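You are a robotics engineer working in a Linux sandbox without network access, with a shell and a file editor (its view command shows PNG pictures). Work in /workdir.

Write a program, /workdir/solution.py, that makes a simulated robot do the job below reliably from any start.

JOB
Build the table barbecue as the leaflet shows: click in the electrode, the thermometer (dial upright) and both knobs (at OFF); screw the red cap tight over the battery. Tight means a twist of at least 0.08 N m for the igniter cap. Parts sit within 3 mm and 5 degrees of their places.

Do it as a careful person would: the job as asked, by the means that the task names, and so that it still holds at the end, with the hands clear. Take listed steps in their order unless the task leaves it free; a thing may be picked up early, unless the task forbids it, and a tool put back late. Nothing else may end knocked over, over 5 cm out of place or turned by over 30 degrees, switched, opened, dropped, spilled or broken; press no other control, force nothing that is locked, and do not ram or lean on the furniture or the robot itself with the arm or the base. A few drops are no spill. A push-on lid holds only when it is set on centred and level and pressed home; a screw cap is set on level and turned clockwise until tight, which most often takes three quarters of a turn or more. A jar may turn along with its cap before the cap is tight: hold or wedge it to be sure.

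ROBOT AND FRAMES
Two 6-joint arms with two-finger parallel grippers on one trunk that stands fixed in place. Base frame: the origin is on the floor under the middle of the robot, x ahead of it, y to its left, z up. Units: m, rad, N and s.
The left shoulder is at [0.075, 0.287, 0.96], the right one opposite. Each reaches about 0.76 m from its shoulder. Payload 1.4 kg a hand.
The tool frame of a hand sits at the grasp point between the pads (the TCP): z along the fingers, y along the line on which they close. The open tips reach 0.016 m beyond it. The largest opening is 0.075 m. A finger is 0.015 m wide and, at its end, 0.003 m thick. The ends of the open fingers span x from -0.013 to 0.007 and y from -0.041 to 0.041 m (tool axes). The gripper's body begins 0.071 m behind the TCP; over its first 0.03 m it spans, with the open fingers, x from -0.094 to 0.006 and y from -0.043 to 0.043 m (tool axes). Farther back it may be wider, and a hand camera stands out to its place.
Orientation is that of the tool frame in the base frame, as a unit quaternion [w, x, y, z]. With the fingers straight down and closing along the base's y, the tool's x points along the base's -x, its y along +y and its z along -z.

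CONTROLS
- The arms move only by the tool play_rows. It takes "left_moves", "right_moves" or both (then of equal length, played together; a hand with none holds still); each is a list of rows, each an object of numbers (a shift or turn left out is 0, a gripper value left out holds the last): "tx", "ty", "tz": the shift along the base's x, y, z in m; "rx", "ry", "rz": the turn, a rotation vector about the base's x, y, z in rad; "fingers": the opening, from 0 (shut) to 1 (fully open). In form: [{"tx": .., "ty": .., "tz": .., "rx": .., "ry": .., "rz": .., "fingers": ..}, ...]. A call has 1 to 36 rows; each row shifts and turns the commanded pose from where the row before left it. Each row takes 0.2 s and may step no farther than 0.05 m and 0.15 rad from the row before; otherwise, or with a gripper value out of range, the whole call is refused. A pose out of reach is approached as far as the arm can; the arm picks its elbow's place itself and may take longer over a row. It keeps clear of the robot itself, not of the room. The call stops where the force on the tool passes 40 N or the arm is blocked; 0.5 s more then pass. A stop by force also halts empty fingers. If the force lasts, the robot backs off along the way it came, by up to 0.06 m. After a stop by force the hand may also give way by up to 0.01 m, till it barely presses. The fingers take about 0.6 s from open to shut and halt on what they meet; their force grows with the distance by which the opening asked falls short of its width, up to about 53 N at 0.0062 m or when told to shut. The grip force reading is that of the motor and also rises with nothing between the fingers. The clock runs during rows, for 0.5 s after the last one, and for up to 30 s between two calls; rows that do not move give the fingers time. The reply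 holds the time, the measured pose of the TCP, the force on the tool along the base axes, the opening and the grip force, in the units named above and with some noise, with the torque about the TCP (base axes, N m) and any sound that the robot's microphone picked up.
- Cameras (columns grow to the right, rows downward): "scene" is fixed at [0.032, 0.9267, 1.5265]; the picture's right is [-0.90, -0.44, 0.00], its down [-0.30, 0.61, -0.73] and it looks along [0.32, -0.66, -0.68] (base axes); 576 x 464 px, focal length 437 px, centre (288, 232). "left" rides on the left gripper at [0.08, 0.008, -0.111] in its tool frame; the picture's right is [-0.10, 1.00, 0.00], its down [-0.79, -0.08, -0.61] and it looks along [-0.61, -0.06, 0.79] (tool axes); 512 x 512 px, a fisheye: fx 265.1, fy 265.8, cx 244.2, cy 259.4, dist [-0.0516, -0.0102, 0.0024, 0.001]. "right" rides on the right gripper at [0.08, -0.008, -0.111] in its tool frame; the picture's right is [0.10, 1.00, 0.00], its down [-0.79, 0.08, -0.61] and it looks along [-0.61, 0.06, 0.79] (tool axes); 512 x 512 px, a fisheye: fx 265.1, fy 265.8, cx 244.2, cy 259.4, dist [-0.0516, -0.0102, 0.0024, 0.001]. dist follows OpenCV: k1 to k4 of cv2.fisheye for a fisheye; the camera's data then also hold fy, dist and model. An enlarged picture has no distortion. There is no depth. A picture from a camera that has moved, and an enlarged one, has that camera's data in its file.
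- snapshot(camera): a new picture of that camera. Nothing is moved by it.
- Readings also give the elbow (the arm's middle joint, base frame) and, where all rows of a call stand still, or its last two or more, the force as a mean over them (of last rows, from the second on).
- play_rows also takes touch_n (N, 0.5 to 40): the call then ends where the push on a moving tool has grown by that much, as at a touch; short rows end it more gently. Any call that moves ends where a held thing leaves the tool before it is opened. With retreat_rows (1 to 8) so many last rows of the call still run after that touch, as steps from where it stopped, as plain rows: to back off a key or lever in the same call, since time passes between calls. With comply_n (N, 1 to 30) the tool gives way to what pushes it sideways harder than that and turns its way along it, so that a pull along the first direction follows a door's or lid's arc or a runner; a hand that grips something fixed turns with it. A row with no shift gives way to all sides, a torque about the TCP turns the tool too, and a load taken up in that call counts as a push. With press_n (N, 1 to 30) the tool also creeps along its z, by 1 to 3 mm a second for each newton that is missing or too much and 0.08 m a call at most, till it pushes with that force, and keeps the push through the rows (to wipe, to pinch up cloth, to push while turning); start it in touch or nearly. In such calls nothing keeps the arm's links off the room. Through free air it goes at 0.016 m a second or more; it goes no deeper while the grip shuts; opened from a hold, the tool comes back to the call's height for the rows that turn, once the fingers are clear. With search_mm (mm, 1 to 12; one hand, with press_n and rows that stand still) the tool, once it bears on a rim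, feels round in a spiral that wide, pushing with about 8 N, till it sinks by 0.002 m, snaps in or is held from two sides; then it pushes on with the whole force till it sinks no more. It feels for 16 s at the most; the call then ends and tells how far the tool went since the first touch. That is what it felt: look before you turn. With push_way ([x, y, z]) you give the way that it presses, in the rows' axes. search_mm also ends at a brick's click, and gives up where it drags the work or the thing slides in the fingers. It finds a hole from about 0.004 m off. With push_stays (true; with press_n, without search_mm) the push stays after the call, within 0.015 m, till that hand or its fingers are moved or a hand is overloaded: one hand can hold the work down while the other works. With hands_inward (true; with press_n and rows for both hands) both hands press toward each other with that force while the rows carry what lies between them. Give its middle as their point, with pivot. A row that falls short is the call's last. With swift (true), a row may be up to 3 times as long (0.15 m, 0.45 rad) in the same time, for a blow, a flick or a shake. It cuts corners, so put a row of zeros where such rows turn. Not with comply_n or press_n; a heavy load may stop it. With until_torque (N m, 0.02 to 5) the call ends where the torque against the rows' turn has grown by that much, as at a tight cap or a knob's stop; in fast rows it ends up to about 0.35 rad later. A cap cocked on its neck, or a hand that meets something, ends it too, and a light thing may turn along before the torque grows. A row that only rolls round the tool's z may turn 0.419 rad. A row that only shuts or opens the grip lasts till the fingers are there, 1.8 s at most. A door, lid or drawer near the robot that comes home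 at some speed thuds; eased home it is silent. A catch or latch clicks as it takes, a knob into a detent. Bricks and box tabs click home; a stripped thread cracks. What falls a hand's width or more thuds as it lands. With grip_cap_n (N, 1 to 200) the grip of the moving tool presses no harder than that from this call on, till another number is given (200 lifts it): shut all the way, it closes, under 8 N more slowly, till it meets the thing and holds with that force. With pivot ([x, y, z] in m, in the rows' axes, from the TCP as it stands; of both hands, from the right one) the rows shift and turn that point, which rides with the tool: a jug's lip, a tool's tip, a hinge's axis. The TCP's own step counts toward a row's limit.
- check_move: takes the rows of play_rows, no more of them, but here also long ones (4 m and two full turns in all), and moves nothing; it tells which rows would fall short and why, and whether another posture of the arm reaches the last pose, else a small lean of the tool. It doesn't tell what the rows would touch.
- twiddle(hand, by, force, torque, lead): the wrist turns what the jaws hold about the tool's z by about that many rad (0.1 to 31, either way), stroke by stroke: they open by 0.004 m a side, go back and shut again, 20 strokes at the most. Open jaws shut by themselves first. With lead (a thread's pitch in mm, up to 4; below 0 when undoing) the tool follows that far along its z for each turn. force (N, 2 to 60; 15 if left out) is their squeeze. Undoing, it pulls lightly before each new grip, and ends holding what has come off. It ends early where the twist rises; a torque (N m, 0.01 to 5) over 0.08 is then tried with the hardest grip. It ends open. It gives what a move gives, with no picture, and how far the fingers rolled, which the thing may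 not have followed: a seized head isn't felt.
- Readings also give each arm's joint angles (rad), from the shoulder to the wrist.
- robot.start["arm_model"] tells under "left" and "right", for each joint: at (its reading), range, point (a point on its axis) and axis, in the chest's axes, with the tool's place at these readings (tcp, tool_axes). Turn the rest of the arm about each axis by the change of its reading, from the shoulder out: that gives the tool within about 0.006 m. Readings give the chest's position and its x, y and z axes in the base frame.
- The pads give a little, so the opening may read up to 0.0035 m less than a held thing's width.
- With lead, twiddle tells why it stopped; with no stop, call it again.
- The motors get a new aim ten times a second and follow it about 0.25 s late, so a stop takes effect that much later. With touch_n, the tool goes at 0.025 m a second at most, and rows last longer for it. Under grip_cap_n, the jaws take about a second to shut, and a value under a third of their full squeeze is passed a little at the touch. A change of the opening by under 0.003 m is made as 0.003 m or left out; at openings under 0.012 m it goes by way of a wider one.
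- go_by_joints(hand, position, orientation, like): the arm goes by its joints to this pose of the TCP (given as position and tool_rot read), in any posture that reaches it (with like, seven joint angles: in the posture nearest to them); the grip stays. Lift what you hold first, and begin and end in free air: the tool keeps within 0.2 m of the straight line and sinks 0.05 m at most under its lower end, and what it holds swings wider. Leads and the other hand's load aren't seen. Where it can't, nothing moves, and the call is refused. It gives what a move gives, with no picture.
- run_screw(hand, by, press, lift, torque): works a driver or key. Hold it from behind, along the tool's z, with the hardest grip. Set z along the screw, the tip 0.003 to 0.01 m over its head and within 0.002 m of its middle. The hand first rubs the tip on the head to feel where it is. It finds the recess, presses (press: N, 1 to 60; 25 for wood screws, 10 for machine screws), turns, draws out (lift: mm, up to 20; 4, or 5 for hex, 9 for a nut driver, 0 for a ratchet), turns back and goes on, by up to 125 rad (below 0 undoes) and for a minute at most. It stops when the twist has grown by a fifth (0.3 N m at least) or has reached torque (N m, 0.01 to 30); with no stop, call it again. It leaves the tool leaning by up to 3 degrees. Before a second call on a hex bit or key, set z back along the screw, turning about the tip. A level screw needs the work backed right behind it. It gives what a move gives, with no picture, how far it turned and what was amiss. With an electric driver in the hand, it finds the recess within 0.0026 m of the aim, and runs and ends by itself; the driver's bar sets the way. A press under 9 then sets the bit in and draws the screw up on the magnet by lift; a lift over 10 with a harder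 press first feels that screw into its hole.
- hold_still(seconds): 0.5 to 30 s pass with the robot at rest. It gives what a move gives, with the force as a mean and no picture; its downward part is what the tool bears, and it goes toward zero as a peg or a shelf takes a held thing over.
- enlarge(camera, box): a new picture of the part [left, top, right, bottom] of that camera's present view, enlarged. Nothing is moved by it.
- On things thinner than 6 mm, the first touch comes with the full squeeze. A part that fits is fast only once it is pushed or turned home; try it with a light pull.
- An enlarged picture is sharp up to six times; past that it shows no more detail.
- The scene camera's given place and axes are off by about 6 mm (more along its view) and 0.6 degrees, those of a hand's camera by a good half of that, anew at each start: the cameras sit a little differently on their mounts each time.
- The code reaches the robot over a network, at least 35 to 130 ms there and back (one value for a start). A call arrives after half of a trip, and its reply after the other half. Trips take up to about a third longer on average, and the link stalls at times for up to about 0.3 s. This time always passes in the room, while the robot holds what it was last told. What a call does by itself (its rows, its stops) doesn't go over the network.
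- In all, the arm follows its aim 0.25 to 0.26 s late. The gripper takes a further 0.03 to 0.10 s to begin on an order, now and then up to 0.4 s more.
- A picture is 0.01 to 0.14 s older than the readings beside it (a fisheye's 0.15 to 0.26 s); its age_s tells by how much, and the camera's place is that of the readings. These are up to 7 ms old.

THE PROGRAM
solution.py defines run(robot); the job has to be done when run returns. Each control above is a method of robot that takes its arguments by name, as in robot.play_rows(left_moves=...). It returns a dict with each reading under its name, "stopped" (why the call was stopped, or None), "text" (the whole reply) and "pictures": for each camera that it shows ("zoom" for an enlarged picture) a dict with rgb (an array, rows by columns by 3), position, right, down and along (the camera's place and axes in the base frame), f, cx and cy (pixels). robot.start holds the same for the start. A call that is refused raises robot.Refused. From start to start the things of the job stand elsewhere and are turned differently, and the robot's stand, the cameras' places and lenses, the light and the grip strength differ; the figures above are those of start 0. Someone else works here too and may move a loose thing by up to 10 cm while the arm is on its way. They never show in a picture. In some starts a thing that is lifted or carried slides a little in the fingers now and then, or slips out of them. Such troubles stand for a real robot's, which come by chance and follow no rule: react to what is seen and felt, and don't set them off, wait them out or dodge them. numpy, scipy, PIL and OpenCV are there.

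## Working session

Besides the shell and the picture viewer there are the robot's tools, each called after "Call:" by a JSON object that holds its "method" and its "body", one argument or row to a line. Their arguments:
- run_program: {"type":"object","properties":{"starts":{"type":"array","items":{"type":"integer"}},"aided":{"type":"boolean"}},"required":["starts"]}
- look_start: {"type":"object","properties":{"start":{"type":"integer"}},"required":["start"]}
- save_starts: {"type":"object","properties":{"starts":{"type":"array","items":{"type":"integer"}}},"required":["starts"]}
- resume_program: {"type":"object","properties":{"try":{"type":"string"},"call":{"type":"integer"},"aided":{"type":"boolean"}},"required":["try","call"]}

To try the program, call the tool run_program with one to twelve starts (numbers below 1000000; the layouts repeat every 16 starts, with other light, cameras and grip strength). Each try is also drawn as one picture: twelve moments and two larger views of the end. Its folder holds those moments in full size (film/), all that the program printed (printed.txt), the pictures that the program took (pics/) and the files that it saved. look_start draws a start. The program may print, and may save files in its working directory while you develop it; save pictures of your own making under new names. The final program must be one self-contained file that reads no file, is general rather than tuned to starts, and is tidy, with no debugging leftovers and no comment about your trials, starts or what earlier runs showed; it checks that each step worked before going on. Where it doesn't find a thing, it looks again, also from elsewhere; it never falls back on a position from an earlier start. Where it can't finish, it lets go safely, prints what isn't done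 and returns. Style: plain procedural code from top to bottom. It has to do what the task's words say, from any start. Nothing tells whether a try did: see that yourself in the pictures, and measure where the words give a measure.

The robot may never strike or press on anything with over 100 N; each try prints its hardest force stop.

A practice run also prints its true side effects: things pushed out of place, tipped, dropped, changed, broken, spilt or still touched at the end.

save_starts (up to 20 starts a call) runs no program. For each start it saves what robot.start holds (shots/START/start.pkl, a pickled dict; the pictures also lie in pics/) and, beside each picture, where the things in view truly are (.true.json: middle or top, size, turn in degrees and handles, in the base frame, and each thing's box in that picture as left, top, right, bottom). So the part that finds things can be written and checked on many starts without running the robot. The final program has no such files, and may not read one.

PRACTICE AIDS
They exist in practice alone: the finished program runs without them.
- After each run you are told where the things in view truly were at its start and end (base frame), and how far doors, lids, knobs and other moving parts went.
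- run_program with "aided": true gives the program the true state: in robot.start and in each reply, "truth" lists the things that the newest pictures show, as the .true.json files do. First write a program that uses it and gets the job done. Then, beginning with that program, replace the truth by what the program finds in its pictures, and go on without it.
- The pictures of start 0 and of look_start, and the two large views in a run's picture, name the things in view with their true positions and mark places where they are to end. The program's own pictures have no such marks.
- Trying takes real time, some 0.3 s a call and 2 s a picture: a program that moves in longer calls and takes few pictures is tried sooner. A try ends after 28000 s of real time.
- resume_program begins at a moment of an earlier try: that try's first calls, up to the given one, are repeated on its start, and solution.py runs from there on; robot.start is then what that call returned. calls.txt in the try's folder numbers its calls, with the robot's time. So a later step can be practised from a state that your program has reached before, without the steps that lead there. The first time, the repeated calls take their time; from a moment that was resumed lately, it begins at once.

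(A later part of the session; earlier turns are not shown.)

```bash
cd /workdir && cat src/k_handle.py src/m_job.py
```

```text
# ---------------------------------------------------------------- taking and laying down

SEATED = doubt(1, 1, 1, 1)


def look_at(name, hand):
    """A wide picture for the surroundings and the thing; whether it is where it is believed to be."""
    lens = picture(hand)
    take_bearings(lens)
    return observe(name, lens)


def look_closely(name, hand):
    return observe(name, picture(hand, corners_of(name)))


def opening_for(name, plan):
    """The widest opening, up to the usual one, that the neighbours leave room for."""
    tools, bodies = (where(name) @ plan["tool"])[None], obstacles(name)
    gaps = plan["width"] + np.linspace(kind_of(name)["slack"], 7 * MM, 4)
    return gaps[np.argmin([hand_crowding(tools, gap, bodies)[0] + 0.15 * k for k, gap in enumerate(gaps)])]


def way_up(name, T):
    """The way out for open fingers: plumb, unless a thing that lies askew makes the jaws slant."""
    return unit(UP - T[2, 1] * T[:3, 1]) if name in FALLEN else UP


def way_out(hand, T, lift, gap, name):
    """Two poses that lead from T into the open: a little up, then up and aside if there is more room that way."""
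    dots, bodies, up = hand_at(gap)["shell"]["dots"], obstacles(name), way_up(name, T)
    if holder_of(name):
        dots = np.vstack([dots, carry(NODES[name]["T"], kind_of(name)["shell"]["dots"][::2])])
    first = shift(*up * min(lift, 0.02 if holder_of(name) else 0.012)) @ T
    asides = [(0, 0)] + [(r * np.cos(a), r * np.sin(a)) for r in (0.008, 0.018) for a in np.arange(8) * np.pi / 4]
    ends = np.array([shift(x, y, lift) @ shift(*0.03 * up * (1, 1, 0)) @ T for x, y in asides])
    room = np.minimum(clearance(carry(ends, dots), bodies, 0.012), clearance(carry((first + ends) / 2, dots), bodies, 0.012))
    reach = np.minimum(arm_room(hand, joints_for(hand, ends)), 0.1)
    return first, ends[np.argmax(room + 0.2 * reach - 0.25 * norm(np.array(asides)))]


def confirm(name, hand):
    """Looks at a thing and at its neighbours."""
    lens = picture(hand)
    take_bearings(lens)
    if not any([observe(name, lens), look_closely(name, hand)]):
        lose(name)
        raise Trouble("it is not where it was")
    check_places(lens, name, "firebox")


def check_ends(name, lens):
    """The electrode's two ends can only be told apart from close by."""
    flip = shift(0, 0, 0.024) @ pose(rot_x(np.pi))
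    kept, flipped = (sight(name, lens, where(name) @ T, doubt(2, 1, 0.3, 3), 3, 1)["score"] for T in (np.eye(4), flip))
    if flipped > kept + 0.04:
        NODES[name]["T"] = NODES[name]["T"] @ flip
        loosen(name, NODES[name]["wander"])
        raise Trouble("it lies the other way round")


def grasp(name, plan):
    """Shuts the fingers on a thing; gives up, and says so, where a closer look shows that the plan does not suit."""
    hand, gap = plan["hand"], opening_for(name, plan)
    pad = carry(inverse(plan["tool"]), plan["point"])[None]

    def approach():
        T = standing(name) @ plan["tool"]
        return (T,) + way_out(hand, T, lift_at(where(name)), gap, name)

    def cost():
        costs = hold_costs(plan["tool"][None], np.array([plan["width"]]), standing(name)[None], obstacles(name))
        return costs[HANDS.index(hand), 0, 0]

    planned = cost()
    travel(hand, approach()[2], gap=gap)
    for first in (True, False):
        confirm(name, hand)
        if LOST or cost() > planned + 2.5:
            return False
        home_in(hand, approach()[2], pad, 2.5 * MM, tries=3)
        glide(hand, approach()[1], 0.2, wait=2)
        lens = picture(hand, corners_of(name))
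        if observe(name, lens) is not False or not first:
            break
        glide(hand, approach()[2], 0.2, wait=2)
    if name == "electrode":
        check_ends(name, lens)
    T, low, _ = approach()
    home_in(hand, low, pad, 1.2 * MM, 3 * DEG, 2 * DEG, 3)
    if norm(offset_to(hand, low, pad)[:2]) > 6 * MM:
        raise Trouble("something is in the hand's way")
    lower(hand, T, pad, 0.004, way_up(name, T))
    if offset_to(hand, T, pad)[2] < -6 * MM:
        raise Trouble("the hand does not get down to it")
    set_fingers(hand, 0, kind_of(name)["squeeze"])
    if abs(ARMS[hand]["gap"] - plan["width"]) > 5 * MM:
        loosen(name, NODES[name]["wander"])
        raise Trouble("the fingers missed it")
    note_grip(name, hand, plan)
    return True


def take(name, plan):
    hand = plan["hand"]
    if not grasp(name, plan):
        return False
    for T in way_out(hand, where(hand), lift_at(where(name)), ARMS[hand]["gap"], name):
        glide(hand, T, 0.25, wait=2)
    check_load(name, picture(hand, corners_of(name)))
    return True


def find_marks(name, hand):
    """Turns what is believed of a round thing about its axis to where its marks are seen, and tells whether they are."""
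    node, lens = NODES[name], picture(hand, corners_of(name))
    observe(name, lens)
    turn = turn_to_marks(name, lens, where(name))
    if turn is None:
        return False
    node["T"] = node["T"] @ turn
    if holder_of(name):
        node["point"] = carry(inverse(turn), node["point"])
    loosen(name, np.r_[0, 0, 0, node["T"][:3, 2] * 2 * DEG][:, None])
    observe(name, lens)
    return True


def note_grip(name, hand, plan):
    """The jaws centre and square what they hold; it can still slide and turn between the pads."""
    T = inverse(where(hand)) @ where(name)
    point = carry(T, plan["point"]) * (1, 0, 1)
    R = rot(np.cross(T[:3, :3] @ plan["tool"][:3, 1], (0, 1, 0))) @ T[:3, :3]
    T = pose(R, point - R @ plan["point"])
    arm = lever(T[:3, 3] - point)
    NODES[name]["origin"] = [("table", NODES[name]["T"], 1.0)] * (NODES[name]["parent"] == "table" and name not in FALLEN)
    FALLEN.discard(name)
    set_node(name, hand, T, arm @ np.diag([MM, 0.5 * MM, MM, 1.5 * DEG, 2 * DEG, 1.5 * DEG]), point=plan["point"], seat=None,
             astray=False, width=plan["width"], wander=arm @ np.diag([2 * MM, 0.3 * MM, 2 * MM, DEG, 4 * DEG, DEG]))


def check_load(name, lens):
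    """Looks at the held thing; if it is in plain view but not as it was held, it is sought in all the ways that it can
    swing or roll between the pads."""
    hand, node = holder_of(name), NODES[name]
    if observe(name, lens) is not False:
        return
    if share_in_view(name, lens) < 0.65 * share_in_view(name, lens, [(hand_at(ARMS[hand]["gap"])["mesh"], where(hand))]):
        return
    axes = [np.eye(3)[1]] + [node["T"][:3, k] for k, kind_name in enumerate(("hood", "burner")) if node["kind"] == kind_name]
    pivot, spread = carry(node["T"], node["point"]), 1.5 * both(where(hand)[:3, :3]) @ node["wander"]
    swings = [where(hand) @ pose(rot(a * axis), pivot) @ shift(*-pivot) @ node["T"]
              for axis in axes for a in np.arange(-56, 57, 8) * DEG]
    best = max((sight(name, lens, T, spread, 1) for T in swings), key=lambda result: result["score"] * min(result["count"], 80))
    if best["score"] < (0.33 if name == "hood" else 0.38):
        node["astray"] = True
        raise Trouble("it has shifted in the fingers")
    set_node(name, hand, inverse(where(hand)) @ best["T"], node["wander"])
    take_fit(name, hand + " camera", best, mesh_error(name, hand + " camera"))


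def let_go(name, hand, host, slack):
    if holder_of(name):
        reparent(name, host)
    set_fingers(hand, NODES[name]["width"] + slack)
    loosen(name, SEATED)
    NODES[name]["wander"] = 2 * SEATED
    for T in way_out(hand, where(hand), lift_at(where(name)), ARMS[hand]["gap"], name):
        glide(hand, T, 0.15, wait=2)


def tool_for(name, host, seat, height):
    """The tool's pose that holds the thing this high over a seat in the host's frame."""
    return raised(where(host) @ seat, height) @ inverse(NODES[name]["T"])


def set_down(name, host, seat):
    """Stands the held thing on a flat place; if it is let go askew, or not as it was believed to be held, it has to be
    looked for again."""
    hand, astray, foot = holder_of(name), NODES[name]["astray"], NODES[name]["T"][None, :3, 3]
    askew = min(abs(tilt_of(seat) - tilt_of(rest)) for rest in kind_of(name)["rests"]) > 2 * DEG
    travel(hand, tool_for(name, host, seat, 0.03))
    lens = picture(hand)
    take_bearings(lens)
    if not astray:
        if not askew:
            check_load(name, lens)
        home_in(hand, tool_for(name, host, seat, 0.03), foot, 3 * MM, tries=2)
        glide(hand, tool_for(name, host, seat, 0.007), 0.2, wait=2)
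    lower(hand, tool_for(name, host, seat, -0.002 if askew else -0.008), foot, 0.004 if astray else 0.002)
    if askew or astray:
        FALLEN.add(name)
        let_go(name, hand, host, 0.02)
        return lose(name, True)
    let_go(name, hand, host, 9 * MM)
    T = NODES[name]["T"]
    T = pose(rot(np.cross(T[:3, :3] @ seat[2, :3], UP)) @ T[:3, :3], (T[0, 3], T[1, 3], seat[2, 3]))
    set_node(name, host, T, doubt(3, 0.1, 0.1, 3), wander=WANDERS.get(name, ON_TABLE))
    confirm(name, hand)


def push_aside(name, push):
    hand, tip, back = push["hand"], np.array([(0, 0, 0.014)]), shift(0, 0, -0.04)
    travel(hand, where(name) @ push["tools"][0] @ back, gap=0.0)
    look_at(name, hand) or confirm(name, hand)
    start, end = where(name) @ push["tools"]
    home_in(hand, start @ back, tip, 2 * MM, tries=3)
    glide(hand, start @ shift(0, 0, -0.012), 0.2, wait=2)
    lower(hand, start @ shift(0, 0, 0.005 * push["pressed"]), tip, 0.004, -start[:3, 2])
    glide(hand, end, 0.08, wait=2, **dict(press_n=4, push_way=[0, 0, -1]) if push["pressed"] else {})
    set_node(name, "table", inverse(where("table")) @ shift(*push["move"]) @ where(name), doubt(4, 0.1, 0.1, 5))
    glide(hand, shift(*-4 * MM * unit(push["move"])) @ end @ back, 0.2, wait=2)
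    travel(hand, view_of(hand, middle_of(name), distances=(0.24, 0.3)))
    confirm(name, hand)


# ---------------------------------------------------------------- putting in

PROBES = MM * np.array([(0, 0), (0, 0), (0, 1), (0, -1), (1.3, 0), (-1.3, 0), (2.5, 0), (-2.5, 0)])


def look_at_seat(name, seat, closely=True):
    """Looks at the held part and at what it goes into; tells whether that was in its place."""
    hand, host = holder_of(name), host_of(name)
    lens = picture(hand)
    seen = take_bearings(lens) if host == "firebox" else observe(host, lens)
    if closely and kind_of(name)["shell"]["high"][1] < 0.03:
        lens = picture(hand, corners_of(name))
    check_load(name, lens)
    return seen


def line_up(name, seat, height, tolerance, lean):
    """Looks and corrects in turn until the held part is over its seat."""
    hand, twist = holder_of(name), rule_of(name)["twist"]
    for turn in range(4):
        look_at_seat(name, seat, closely=turn == 0)
        aim, foot = tool_for(name, host_of(name), seat, height), NODES[name]["T"][None, :3, 3]
        if home_in(hand, aim, foot, tolerance * (1 + turn / 5), lean, twist, 3):
            return


def seat_error(name, seat):
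    return step_to(seat, inverse(where(host_of(name))) @ where(name))


def come_to_gate(name, seat, lift):
    """Brings the held part from above, where it is best seen, through the narrow places to just over its seat."""
    hand, host, rule = holder_of(name), host_of(name), rule_of(name)
    line_up(name, seat, lift, 2 * MM, 1.2 * DEG)
    for height in rule["narrows"]:
        glide(hand, tool_for(name, host, seat, height), 0.2, wait=2)
        line_up(name, seat, height, MM, 2.5 * DEG)
        lower(hand, tool_for(name, host, seat, rule["gate"] + MM), NODES[name]["T"][None, :3, 3], 0.004)
    if not len(rule["narrows"]):
        glide(hand, tool_for(name, host, seat, rule["gate"] + MM), 0.2, wait=2)


def feed_in(name, seat):
    """Lowers the held part into its seat. Where it comes to rest on a rim, it is lifted and tried a little aside;
    where a rim has held up one end, it is brought in anew, away from that end."""
    hand, host, rule = holder_of(name), host_of(name), rule_of(name)
    lift = max(lift_at(where(host) @ seat), rule["gate"] + 0.008)
    above = np.array([tool_for(name, host, seat, lift + extra) for extra in (0.03, 0.02, 0.01, 0)])
    travel(hand, above[np.argmin(reach_costs(above, 0)[HANDS.index(hand)] + np.arange(4))])
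    if look_at_seat(name, seat, False) is False and host == "firebox":
        raise Trouble("the firebox is not where it was")
    glide(hand, tool_for(name, host, seat, lift), 0.2, wait=2)
    come_to_gate(name, seat, lift)
    across, away = (inverse(where(host)) @ where(hand))[:2, 1], np.zeros(2)
    for ahead, aside in PROBES:
        tried = shift(*away + aside * across + ahead * across[::-1] * (1, -1), 0) @ seat
        line_up(name, tried, rule["gate"], 0.65 * MM, 2.5 * DEG)
        foot = NODES[name]["T"][None, :3, 3]
        lower(hand, tool_for(name, host, tried, 0 if rule["drop"] or name == "cap" else -4 * MM), foot)
        look_at_seat(name, seat)
        height, lean = seat_error(name, seat)[2], np.cross(seat_error(name, seat)[3:], UP)[:2]
        tipped = norm(lean) > 4 * DEG and kind_of(name)["shell"]["high"][1] > 0.03
        if height < rule["home"] and not tipped:
            return
        if tipped:
            away = np.clip(away + 1.2 * MM * unit(lean), -3 * MM, 3 * MM)
            glide(hand, raised(where(hand), max(lift - height, 0)), 0.15, wait=2)
            come_to_gate(name, shift(*away, 0) @ seat, lift)
        elif height < rule["gate"] - 7 * MM:
            glide(hand, raised(where(hand), rule["gate"] + 5 * MM - height), 0.1)
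            glide(hand, tool_for(name, host, seat, rule["gate"] + MM), 0.1)
        else:
            shove(hand, foot, max(rule["gate"] - height, 3 * MM) * UP)
    raise Trouble("it does not go in")


def square_up(name, seat):
    """Stands the held part upright on the axis of its seat, as high and as turned as it is."""
    error, host = seat_error(name, seat), host_of(name)
    upright = seat @ spin(yaw_of(inverse(where(host) @ seat) @ where(name)))
    home_in(holder_of(name), tool_for(name, host, upright, error[2] + MM), NODES[name]["T"][None, :3, 3], MM, 1.5 * DEG, 3 * DEG, 4)


def press_home(name, seat):
    hand, force = holder_of(name), rule_of(name)["press"]
    for push in (force, 1.4 * force, 1.5 * force):
        if push > force:
            square_up(name, seat)
        RIG["heard"] = ""
        play(hand, [{}] * 15, press_n=push, push_way=[0, 0, -1])
        play(hand, [{}] * 6, press_n=1, push_way=[0, 0, -1])
        if "snap" in RIG["heard"]:
            return
        look_at_seat(name, seat)
    if seat_error(name, seat)[2] > 1.5 * MM:
        raise Trouble("it does not click")


# ---------------------------------------------------------------- the job

ATTEMPTS = 7
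LAID = ("cup", "burner", "tent", "grate", "hood")
STARTED = ("cap", "thermometer")
IN_SEAT = doubt(0.7, 0.4, 0.5, 0.6)


def seat_miss(name, seat):
    """How far a part is from its seat, as a share of the 3 mm and 5 degrees that are allowed."""
    facts, T = kind_of(name), inverse(where(host_of(name))) @ where(name)
    middle = (facts["shell"]["low"] + facts["shell"]["high"]) / 2 * UP
    turned_by = min(norm(step_to(S, T)[3:]) for S in alike(facts, seat))
    return max(norm(carry(T, middle) - carry(seat, middle)) / (3 * MM),
               (tilt_of(T) if facts["turns"] == ROUND else turned_by) / (5 * DEG))


def check_layer(kind_name, hand, newest=None):
    """Looks at the seated parts of a kind; one that does not sit right has to be done again. Tells whether all showed."""
    lens, shown = picture(hand), True
    take_bearings(lens)
    for name in things(kind_name):
        if NODES[name]["seat"] is None:
            continue
        if name != newest and share_in_view(name, lens) < 0.4:
            shown = False
            continue
        seen = observe(name, lens, tries=10)
        if (name == newest or not seen) and look_closely(name, hand):
            seen = True
        if not seen and observe(name, lens, 2, 12, 0.33 if kind_name == "grate" else 0.42) is False:
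            lose(name, True)
        elif seat_miss(name, NODES[name]["seat"]) > 1:
            NODES[name]["seat"] = None
    return shown


def check_seated(name, hand):
    """Looks at a part that was let go at its seat, and at its fellows."""
    kind_name = NODES[name]["kind"]
    if not check_layer(kind_name, hand, name) and all(kind != kind_name for kind, _ in open_seats()):
        travel(hand, view_of(hand, middle_of("firebox")))
        check_layer(kind_name, hand)
    if name not in things() or NODES[name]["seat"] is None:
        raise Trouble("it does not sit right")


def make_fast(name, seat, release):
    """Turns and presses home the held part, which stands in its seat, and lets go; tells whether it is done.

    The cap and the thermometer are left standing where one grip is not enough or something goes wrong."""
    hand, host = holder_of(name), host_of(name)
    try:
        done = name != "thermometer" or set_upright(name, seat)
        if done and rule_of(name)["press"]:
            press_home(name, seat)
        if name == "cap":
            screw_tight(name, release)
    except Trouble:
        if name in STARTED and name in things():
            let_go(name, hand, host, 7 * MM)
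        raise
    let_go(name, hand, host, 7 * MM)
    if done:
        rest = min(alike(kind_of(name), seat), key=lambda T: norm(step_to(T, seat if name in STARTED else release)[3:]))
        set_node(name, host, rest, IN_SEAT, wander=3 * SEATED, seat=seat)
        RIG["daring"] = 0.0
    if rule_of(name)["press"] or name == "cap":
        look_at(name, hand)
    else:
        check_seated(name, hand)
    return done


def started(name, seat):
    """Whether a part that is not to be pulled out again stands in its seat already."""
    if name not in STARTED or NODES[name]["parent"] != host_of(name):
        return False
    error = seat_error(name, seat)
    return norm(error[:2]) < 4 * MM and error[2] < 17 * MM and tilt_of(where(name)) < 12 * DEG


def pick_up(name, seat):
    """Takes a loose part, or pushes it aside or rights it first; returns the plan if it holds the part now."""
    plan = plan_move(name, seat)
    direct = plan["cramped"] if plan["cost"] < NEVER else NEVER
    fetch = plan_fetch(name) if name in FALLEN or direct >= NEVER else dict(cost=NEVER)
    best = min(direct, fetch["cost"] + 4)
    if best > 3.5 + 8 * (name in FALLEN) and NODES[name]["parent"] == "table" and middle_of(name)[2] < table_height() + 0.03:
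        push = plan_push(name)
        if push["cost"] < min(best, NEVER) - 1.5:
            return push_aside(name, push)
    if best >= NEVER:
        RIG["daring"] = min(RIG["daring"] + 0.35, 1)
        scan_from(HANDS[int(middle_of(name)[1] < -0.03)], middle_of(name), CHANCE.uniform(-0.6, 0.6))
        raise Trouble("there is no way to hold it")
    if best < direct:
        if take(name, fetch):
            set_down(name, *plan_rest(name))
        return None
    if not plan["seated"] and plan["host"] == "table":
        scan_from(plan["hand"], (where("table") @ plan["pose"])[:3, 3], 0.0)
        if LOST:
            return None
    RIG["grip"] = plan
    if not take(name, plan):
        return None
    if plan["seated"] and NODES[name]["kind"] in MARKS:
        find_marks(name, plan["hand"])
        return plan_move(name, seat)
    return plan


def fit_part(name, seat):
    """Brings one part to its seat, by way of a push or a new grip where that is needed, unless it has to be sought."""
    for _ in range(9):
        if LOST or name not in things():
            return
        if started(name, seat):
            RIG["grip"] = plan = plan_turn(name, seat)
            if plan["cost"] >= NEVER:
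                raise Trouble("there is no way to turn it")
            if grasp(name, plan) and make_fast(name, seat, seat):
                return
            continue
        plan = plan_move(name, seat) if holder_of(name) else pick_up(name, seat)
        if not plan:
            continue
        if plan["cost"] >= NEVER:
            set_down(name, *plan_rest(name))
        elif plan["seated"]:
            feed_in(name, plan["pose"])
            if make_fast(name, seat, plan["pose"]):
                return
        else:
            set_down(name, plan["host"], plan["pose"])
    raise Trouble("no grip brings it to its seat")


def choose_part(kind_name, seat):
    """The part for a seat: one that is under way already, or else the handiest."""
    def loose():
        return [name for name in things(kind_name) if NODES[name]["seat"] is None]

    if LOST or not loose() or not things("firebox"):
        search(["firebox"] + names_of(kind_name) * (not loose()))
    if not loose() or not things("firebox"):
        raise Trouble("it is not to be found")
    names = [name for name in loose() if NODES[name]["parent"] != "table" or name in FALLEN] or loose()
    return names[0] if len(names) == 1 else min(names, key=lambda name: plan_move(name, seat)["cost"])


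def back_off(hand):
    """Opens a hand that holds nothing, and lifts it clear of what is near."""
    if not load_of(hand):
        set_fingers(hand, ARMS[hand]["gap"] + 0.008)
    for _ in range(5):
        above = raised(where(hand), 0.02)
        dots = arm_dots(hand, [true_joints(hand)])
        if dots[0, :, 2].min() > table_height() + 0.14 or not arm_room(hand, joints_for(hand, above)) > 0.02:
            return
        if clearance(dots + 0.02 * UP, room_bodies())[0] < 0.01 or glide(hand, above, 0.2, wait=0):
            return


def recover(kind_name, attempt):
    """After a mishap the grip that was tried is shunned, and the robot backs off and takes its bearings anew."""
    plan = RIG.pop("grip", None)
    if plan:
        facts = KINDS[kind_name]
        near = np.array([norm(step_to(T, facts["tools"][plan["way"]]) * (9, 9, 9, 1, 1, 1)) < 0.15 for T in facts["tools"]])
        facts["shunned"][HANDS.index(plan["hand"]), near] += 1.0
    hand = max(HANDS, key=lambda hand: norm(where(hand)[:3, 3] - PARKED[hand][:3, 3]))
    back_off(hand)
    if not LOST and things("firebox") and load_of(hand) != "hood":
        scan_from(hand, middle_of("firebox"), 0.3 * attempt * (-1) ** attempt)
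        laid = [NODES[name]["kind"] for kind in LAID for name in things(kind) if NODES[name]["seat"] is not None]
        if laid and laid[-1] != "hood":
            check_layer(laid[-1], hand)
    if load_of(hand) and (attempt % 2 or NODES[load_of(hand)]["astray"]):
        set_down(load_of(hand), *plan_rest(load_of(hand)))


def open_seats():
    """The seats that are still empty, in the leaflet's order; of those for one kind, the far ones come first."""
    ahead = where("firebox")[0, :3] if "firebox" in NODES else np.zeros(3)
    return [(kind_name, seat) for kind_name, rule in SEATS.items()
            for seat in sorted(rule["seats"], key=lambda seat: -round(ahead[0]) * seat[0, 3])
            if not any(np.array_equal(NODES[name]["seat"], seat) for name in things(kind_name))]


def assemble():
    """Fills seat after seat; a mishap is followed by a new attempt, till one kind of part has had too many."""
    mishaps = dict.fromkeys(SEATS, 0)
    for _ in range(80):
        if not open_seats():
            return
        kind_name, seat = open_seats()[0]
        try:
            fit_part(choose_part(kind_name, seat), seat)
            RIG.pop("grip", None)
        except Exception as trouble:
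            print(f"{kind_name}: {trouble}")
            try:
                recover(kind_name, mishaps[kind_name])
            except Exception as further:
                print(f"{kind_name}: {further}")
            mishaps[kind_name] += 1
            if mishaps[kind_name] >= ATTEMPTS + len(SEATS[kind_name]["seats"]):
                return


def clear_hands():
    for hand in sorted(HANDS, key=lambda hand: -norm(where(hand)[:3, 3] - PARKED[hand][:3, 3])):
        for step in (back_off, lambda hand: load_of(hand) and set_down(load_of(hand), *plan_rest(load_of(hand))),
                     lambda hand: travel(hand, PARKED[hand], False)):
            try:
                step(hand)
            except Exception as trouble:
                print(f"{hand} hand: {trouble}")


def run(robot):
    RIG["robot"] = robot
    describe_kinds()
    begin_belief(robot.start)
    for hand in HANDS:
        find_own_fingers(hand, dict(ARMS[hand]["lens"], hand=hand))
    try:
        find_stand()
        survey((0, 0.5, -0.5), set(missing()) - {"rack"})
        RIG["surveyed"] = True
        assemble()
    except Exception as trouble:
        print(trouble)
    clear_hands()
    undone = [kind_name for kind_name, _ in open_seats()]
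    print("Not done: " + ", ".join(undone) if undone else "The barbecue is built.")
```

```bash
cd /workdir && cat lg; W=170 ./lg 050_start65 30 135
```

```text
#!/bin/bash
# lg RUN [from] [to] : condensed log
f=$(ls -d /workdir/runs/$1*|head -1)/log.txt
awk -v a=${2:-0} -v b=${3:-99999} '($1+0>=a && $1+0<=b) || $1 !~ /^[0-9]+$/' $f | sed 's/  */ /g; s/\[ /[/g; s/ \]/]/g' | cut -c1-${W:-150}
 30 69 cand grate 2 30 Z m 0.91 s 0.64 c 0.90 b -0.31 v 1.00 err 4 1
 30 69 cand tent 3 28 W m 0.12 s 0.29 c -0.02 b -0.54 v 0.87 err 649 90
 30 69 cand tent 3 28 W m 0.09 s 0.12 c 0.43 b -0.69 v 0.99 err 721 70
 30 69 cand tent 3 28 W m 0.17 s 0.10 c 0.44 b -0.36 v 0.96 err 597 78
 30 69 cand cup 28 W m 0.27 s 0.55 c -0.30 b -0.50 v 1.00 err 383 87
 30 69 cand cup 28 W m 0.00 s 0.53 c -0.12 b -0.00 v 0.16 err 209 85
 30 69 cand cup 28 W m 0.00 s 0.61 c -0.14 b -0.15 v 0.15 err 177 87
 30 69 stand now [1.7 -11.9] missing 3
 30 69 TRAVEL left [541. 514. 945.] tilt 29
 32 79 see firebox 32 W True 0.60 248 -0.1 1.5 -0.4 |0.2 -0.1 -0.1
 32 79 see hood 32 W True 0.70 186 -1.0 3.2 0.5 |0.0 -0.0 0.3
 32 79 see stand 32 W False 0.47 90 0.0 -0.0 0.0 |0.0 -0.0 -0.0
 32 79 cand tent 3 32 W m 0.00 s 0.51 c -0.48 b 0.15 v 0.40 err 425 1
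 32 79 cand tent 3 32 W m -0.00 s 0.30 c -0.75 b -0.27 v 0.63 err 518 89
 32 79 cand tent 3 32 W m 0.00 s 0.58 c -0.30 b 0.53 v 0.54 err 361 89
 32 79 cand cup 32 W m 0.00 s 0.76 c -0.26 b 0.53 v 0.22 err 208 0
 32 79 cand cup 32 W m 0.00 s 0.71 c -0.25 b 0.47 v 0.43 err 409 87
 32 79 cand cup 32 W m 0.00 s 0.63 c -0.08 b -0.13 v 0.12 err 203 87
 32 79 cand cap 32 W m -0.25 s 0.15 c -1.00 b 0.38 v 0.97 err 745 0
 32 79 stand now [1. -11.] missing 3
 32 79 TRAVEL right [471. 117. 931.] tilt 40
 32 79 TRAVEL left [220. 480. 970.] tilt 0
 36 91 see firebox 36 W True 0.65 661 -0.6 1.0 3.8 |0.8 0.6 -2.5
 36 91 see stand 36 W True 0.78 110 1.3 -0.3 -1.6 |-0.1 0.4 0.5
 36 91 cand tent 3 36 W m 0.97 s 0.68 c 0.73 b 0.47 v 1.00 err 2 0
 37 91 cand tent 3 37 Z m 0.95 s 0.74 c 0.71 b -0.23 v 1.00 err 0 0
 37 91 cand cup 36 W m 0.84 s 0.84 c 0.00 b 0.58 v 1.00 err 10 0
 38 91 cand cup 38 Z m 0.73 s 0.73 c -0.00 b 0.59 v 1.00 err 11 0
 38 91 stand now [2.9 -11.7] missing 1
 38 91 TRAVEL right [400. 40. 920.] tilt 11
 40 98 see firebox 40 W True 0.61 463 0.1 0.5 -0.3 |-0.1 -0.3 0.3
 40 98 see thermometer 40 W True 0.69 96 -0.6 -1.2 -1.9 |0.2 -0.1 0.7
 40 98 see knob 1 40 W True 0.79 147 0.5 1.6 -0.0 |0.0 0.0 -0.0
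 40 98 see battery 40 W True 0.75 63 -0.2 0.4 0.1 |0.0 0.0 0.2
 40 98 see electrode 40 W True 0.73 47 0.1 -0.2 0.0 |-0.0 -0.0 -0.0
 40 98 see knob 2 40 W True 0.76 136 0.1 0.0 -0.1 |-0.0 -0.0 -0.0
 40 98 see stand 40 W True 0.82 110 0.1 0.1 0.7 |-0.1 -0.1 0.2
 40 98 stand now [3.4 -11.1] missing 1
 40 98 TRAVEL right [533. -44. 946.] tilt 29
 42 101 see firebox 42 W True 0.63 654 -1.5 -0.3 -0.7 |-0.1 0.1 0.1
 42 101 see tent 1 42 W True 0.69 220 0.2 -0.8 0.2 |-0.0 -0.0 -0.3
 42 101 see electrode 42 W True 0.70 50 -0.5 1.4 0.3 |-0.0 0.0 -0.1
 42 101 see tent 3 42 W True 0.76 220 0.1 0.7 -0.1 |-0.0 -0.0 -0.0
 42 101 see stand 42 W True 0.75 148 -0.5 0.9 -0.3 |0.0 0.0 0.2
 42 101 stand now [2.8 -10.] missing 1
 42 101 TRAVEL right [433. -130. 915.] tilt 0
 44 104 see firebox 44 W True 0.63 454 -2.3 -1.3 -3.4 |-0.3 0.2 0.1
 44 104 see rack 44 W True 0.65 195 1.1 6.0 0.1 |0.0 -0.0 -0.0
 44 104 see thermometer 44 W True 0.67 84 -0.0 -0.4 -0.1 |0.1 -0.0 0.1
 44 104 see knob 1 44 W True 0.71 114 -0.5 -0.6 0.5 |-0.0 0.0 0.1
 44 104 see stand 44 W True 0.83 55 -0.8 0.7 0.4 |-0.0 -0.1 0.2
 44 104 cand cap 44 W m 1.25 s 0.86 c 0.96 b 0.64 v 1.00 err 5 0
 45 104 cand cap 45 Z m 1.24 s 0.85 c 0.98 b 0.57 v 1.00 err 6 1
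 45 104 stand now [1.8 -9.2] missing 0
 45 104 TRAVEL right [536. -170. 966.] tilt 34
 47 108 see firebox 47 W True 0.62 433 4.0 -1.1 0.9 |-0.1 -0.3 -0.2
 47 108 see burner 2 47 W True 0.72 230 0.7 -0.3 0.3 |-0.0 -0.1 -0.1
 47 108 see stand 47 W True 0.79 160 -0.2 0.3 -0.3 |0.0 0.0 0.1
 47 108 stand now [1.8 -9.2] missing 0
 47 108 FOUND firebox 3/0; hood 4/1; grate 1 4/0; tent 1 2/0; tent 2 2/1; rack nan/nan; burner 1 3/1; cup 4/1; thermometer 3/1; knob 1 4/0; battery 2/0; electrode 2/0; te
 47 108 left [0.2 -0.1 0. 2.8 1.2 2. 0. 0. 0.] -2.5 2.8 -0.2 |-0.5 0.3 -0.4
 47 108 right [-0.6 0.2 0.4 -0.6 -1.3 -3.2 0.1 0. 0.] 3.3 4.3 -6.1 |-0.1 0.4 0.1
 47 108 friction [1.1 2.7 0.8 5. 4.2 4.5] [1.1 2.7 0.8 5. 4.2 4.5]
 47 108 SAVE survey real 136
 47 108 PLAN_FETCH electrode
 47 108 PUSH_ASIDE electrode
 47 108 TRAVEL left [485. 102. 799.] tilt 0
 47 108 TRAVEL right [230. -490. 890.] tilt 0
 52 123 see firebox 52 W True 0.71 438 -0.5 0.8 1.4 |0.1 -0.2 0.2
 53 123 see firebox 53 W True 0.70 440 -0.0 -0.1 0.3 |0.0 -0.0 0.0
 54 123 LOSE electrode
 54 123 TROUBLE push_aside it is not where it was
 54 123 PRINT electrode: it is not where it was
 54 123 RECOVER electrode
 54 123 BACK_OFF left
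 60 132 SEARCH ['firebox', 'electrode']
 60 132 TRAVEL left [480. 78. 945.] tilt 11
 62 136 see firebox 62 W True 0.70 634 -0.2 -0.2 0.1 |-0.1 -0.0 0.2
 62 136 see thermometer 62 W True 0.74 86 0.6 -1.0 0.2 |0.1 0.1 0.2
 62 136 see knob 2 62 W True 0.78 139 -0.0 0.7 -0.3 |0.0 0.0 -0.0
 62 136 see stand 62 W True 0.86 105 -0.0 -0.2 -0.2 |0.0 0.0 -0.0
 62 136 cand electrode 62 W m 0.94 s 0.71 c 0.59 b 0.76 v 1.00 err 3 2
 63 136 cand electrode 63 Z m 0.94 s 0.78 c 0.39 b 0.71 v 1.00 err 4 0
 63 136 stand now [1.4 -9.2] missing 0
 63 136 PLAN_FETCH electrode
 63 136 PUSH_ASIDE electrode
 63 136 TRAVEL left [500. 107. 799.] tilt 0
 65 145 TROUBLE travel the arm met something on its way
 65 145 TROUBLE push_aside the arm met something on its way
 65 145 PRINT electrode: the arm met something on its way
 65 145 RECOVER electrode
 65 145 BACK_OFF left
 67 148 TRAVEL left [508. 249. 984.] tilt 11
 69 151 see firebox 69 W True 0.65 1116 0.9 -1.8 0.7 |-0.2 -0.1 -0.0
 69 151 see stand 69 W True 0.66 81 0.1 0.0 -0.1 |0.0 0.0 -0.1
 69 151 stand now [1.5 -9.1] missing 0
 69 151 PLAN_FETCH electrode
 69 151 PUSH_ASIDE electrode
 69 151 TRAVEL left [500. 107. 799.] tilt 0
 71 159 TROUBLE travel the arm met something on its way
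 71 159 TROUBLE push_aside the arm met something on its way
 71 159 PRINT electrode: the arm met something on its way
 71 159 RECOVER electrode
 71 159 BACK_OFF left
 74 163 TRAVEL left [529. 249. 947.] tilt 11
 76 168 see firebox 76 W True 0.60 1099 1.4 0.1 0.8 |-0.1 -0.2 0.1
 76 168 see stand 76 W True 0.81 109 -0.2 -0.1 0.2 |-0.0 0.0 -0.0
 76 168 stand now [1.4 -9.2] missing 0
 76 168 PLAN_FETCH electrode
 76 168 PUSH_ASIDE electrode
 76 168 TRAVEL left [500. 107. 799.] tilt 0
 78 177 TROUBLE travel the arm met something on its way
 78 177 TROUBLE push_aside the arm met something on its way
 78 177 PRINT electrode: the arm met something on its way
 78 177 RECOVER electrode
 78 177 BACK_OFF left
 80 180 TRAVEL left [528. 222. 907.] tilt 6
 82 182 see firebox 82 W True 0.66 895 0.6 -0.6 0.4 |-0.0 -0.1 -0.1
 82 182 stand now [1.4 -9.2] missing 0
 82 182 PLAN_FETCH electrode
 82 182 PUSH_ASIDE electrode
 82 182 TRAVEL left [500. 107. 799.] tilt 0
 84 189 TROUBLE travel the arm met something on its way
 84 189 TROUBLE push_aside the arm met something on its way
 84 189 PRINT electrode: the arm met something on its way
 84 189 RECOVER electrode
 84 189 BACK_OFF left
 87 193 TRAVEL left [542. 278. 907.] tilt 6
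 90 203 see firebox 90 W True 0.69 903 1.5 0.3 0.8 |-0.0 -0.2 0.1
 90 203 see stand 90 W True 0.83 58 0.0 -0.0 -1.1 |0.0 0.1 -0.0
 90 203 stand now [1.6 -9.2] missing 0
 90 203 PLAN_FETCH electrode
 90 203 PUSH_ASIDE electrode
 90 203 TRAVEL left [500. 107. 799.] tilt 0
 92 213 TROUBLE travel the arm met something on its way
 92 213 TROUBLE push_aside the arm met something on its way
 92 213 PRINT electrode: the arm met something on its way
 92 213 RECOVER electrode
 92 213 BACK_OFF left
 94 216 TRAVEL left [509. 212. 904.] tilt 0
 97 218 see firebox 97 W True 0.65 922 1.1 -1.4 0.7 |-0.1 -0.2 -0.2
 97 218 see stand 97 W True 0.87 44 -0.0 -0.7 1.7 |0.1 -0.1 -0.2
 97 218 stand now [1.4 -9.4] missing 0
 97 218 SKIPPED electrode
 97 218 TRAVEL left [339. -59. 925.] tilt 6
 99 223 see firebox 99 W True 0.64 149 -0.5 0.5 0.3 |-0.0 -0.1 0.2
 99 223 see rack 99 W True 0.79 228 0.9 0.0 0.5 |-0.1 -0.1 0.1
 99 223 see thermometer 99 W True 0.74 92 -0.3 -0.3 -0.5 |-0.2 -0.1 0.5
 99 223 see knob 1 99 W True 0.80 145 0.0 0.4 0.3 |0.0 -0.0 -0.2
 99 223 see electrode 99 W True 0.71 45 0.1 -0.8 -0.6 |-0.0 0.0 -0.1
 99 223 see knob 2 99 W True 0.82 135 -0.1 0.2 0.1 |0.0 -0.0 0.1
 99 223 see stand 99 W True 0.80 73 0.2 -0.5 0.6 |0.0 -0.1 -0.0
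 99 223 stand now [1.5 -9.6] missing 0
 99 223 TAKE cup left cost 5.2
 99 223 TRAVEL left [347. 354. 796.] tilt 30
 102 229 see firebox 102 W True 0.64 196 1.1 1.5 -1.2 |0.2 0.0 0.1
 102 229 see cup 102 W True 0.72 297 -1.7 2.2 -0.8 |0.0 0.1 -0.1
 103 229 see cup 103 Z True 0.68 296 1.6 -0.5 0.3 |0.3 -0.3 0.6
 103 229 see grate 2 102 W True 0.71 701 0.3 0.3 0.2 |0.0 -0.0 -0.2
 103 229 home_in 0 calls [-0.9 -0.3 0.8] -> [-0.9 -0.3 0.8] rot [-0.6 0.1 -0.6]
 105 231 see cup 105 Z True 0.69 280 0.1 0.4 0.0 |0.2 -0.1 -0.0
 106 233 > [0.9 -0.9 -1.1] did [0. -0.6 -0.9] at [-1.1 0.5 0.5] F [-1.9 0. 0.8] 
 106 233 home_in 1 calls [-1.1 1.1 1.4] -> [-1.1 0.5 0.5] rot [-0.2 0.3 0.]
 107 234 > [0.6 -0.3 -4.] did [1.4 -1.6 -5.2] at [0.3 -1.2 7.3] F [-1.5 -0.3 0.8] 
 108 235 > [-0.2 0.7 -4.] w [-3.2 0. 0.] did [-1.4 1.3 -3.4] at [-1.1 0.2 3.9] F [-0.3 -0.2 1.5] 
 109 236 > [0.7 -0.1 -4.] w [-1. 0. 0.] did [0.8 0.1 -4.3] at [-0.3 0.3 -0.4] F [-1.2 -0.3 0.9] 
 109 236 lower 3 calls [-1.1 0.5 12.5] -> [-0.3 0.3 -0.4] rot [-0. 0.4 -0.1]
 113 241 see cup 113 Z True 0.76 241 0.7 0.1 0.3 |-0.1 -0.4 0.4
 113 241 held -0.1 0.1 0.5 |-0.1 -0.5 -0.4
 113 241 friction [0.9 2.7 1.7 5. 4.2 4.5] [1.1 2.7 0.8 5. 4.2 4.5]
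 113 241 SAVE took cup real 215
 113 241 SET_DOWN cup table [340. -45. 0.]
 113 241 TRAVEL left [348. 3. 796.] tilt 29
 118 256 see firebox 118 W True 0.66 220 -0.4 0.2 -0.1 |-0.1 -0.0 0.2
 118 256 see cup 118 W True 0.79 243 0.2 -0.0 -0.3 |0.0 -0.4 0.1
 119 257 > [1.5 -3.7 -0.2] did [3.3 -4.2 1.9] at [1.8 -0.4 2.1] F [-0.8 1.3 0.3] 
 119 257 home_in 1 calls [-1.6 3.9 0.2] -> [1.8 -0.4 2.1] rot [-0.3 -1.1 0.1]
 121 260 > [0.9 -0.7 -2.] did [3.1 -3.7 0.2] at [1.5 -2.5 15.3] F [-1.5 1.8 0.4] 
 122 261 > [-0. 0. -2.] did [-0.6 0.6 -2.5] at [0.9 -1.9 12.8] F [-1.2 1.8 0.7] 
 123 263 > [-0.6 1.1 -2.] did [-0.1 -0.1 -0.2] at [0.9 -2. 12.7] F [-0.1 0.3 0.8] 
 124 264 > [-0. 0. -2.] did [-0.3 0.9 -3.] at [0.5 -1.1 9.6] F [-1.3 1.7 0.8] 
 125 265 > [-0.3 0.7 -2.] did [0.4 -0.3 -0.6] at [0.9 -1.5 9.1] F [-2. 1.7 1.4] 
 126 266 > [-0. 0. -2.] did [0.5 -0.7 -1.] at [1.4 -2.2 8.] F [-3.2 2.1 6.5] 
 127 268 > [0. 0. 0.4] did [0.4 -0.2 0.1] at [1.8 -2.4 8.1] F [-0.5 0.2 1.4] 
 127 268 lower 7 calls [-1.5 1.2 15.1] -> [1.8 -2.4 8.1] rot [0.3 0.4 0.3]
 127 268 LET_GO cup
 131 272 see firebox 131 W True 0.64 211 0.5 -1.0 -0.0 |-0.2 -0.1 0.0
 131 272 see cup 131 W True 0.69 295 -0.6 0.4 0.1 |-0.2 -0.5 -0.2
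 132 272 see cup 132 Z True 0.64 295 -0.1 -0.1 0.0 |0.1 0.0 -0.0
 132 272 see rack 131 W True 0.71 145 0.1 -0.9 1.3 |-0.2 0.0 0.0
 132 272 see thermometer 131 W True 0.73 143 -0.3 0.1 -0.2 |0.1 -0.5 0.9
 132 272 see knob 1 131 W True 0.79 278 -0.5 0.5 -0.0 |-0.0 -0.0 0.3
 132 272 see battery 131 W True 0.74 133 -0.4 0.3 -0.0 |0.0 -0.0 1.1
 132 272 see electrode 131 W True 0.60 52 -1.1 -3.0 -0.3 |0.0 -0.0 7.7
 132 272 see knob 2 131 W True 0.77 186 -0.1 0.1 -0.5 |-0.0 -0.0 -0.0
 132 272 see cap 131 W True 0.84 55 -0.4 -0.0 -1.2 |0.1 -0.0 0.0
 132 272 friction [1.1 2.7 0.6 5. 4.2 4.5] [1.1 2.7 0.8 5. 4.2 4.5]
 132 272 SAVE down cup real 236
 132 272 TAKE cup left cost 0.2
 132 272 TRAVEL left [342. -43. 794.] tilt 20
```

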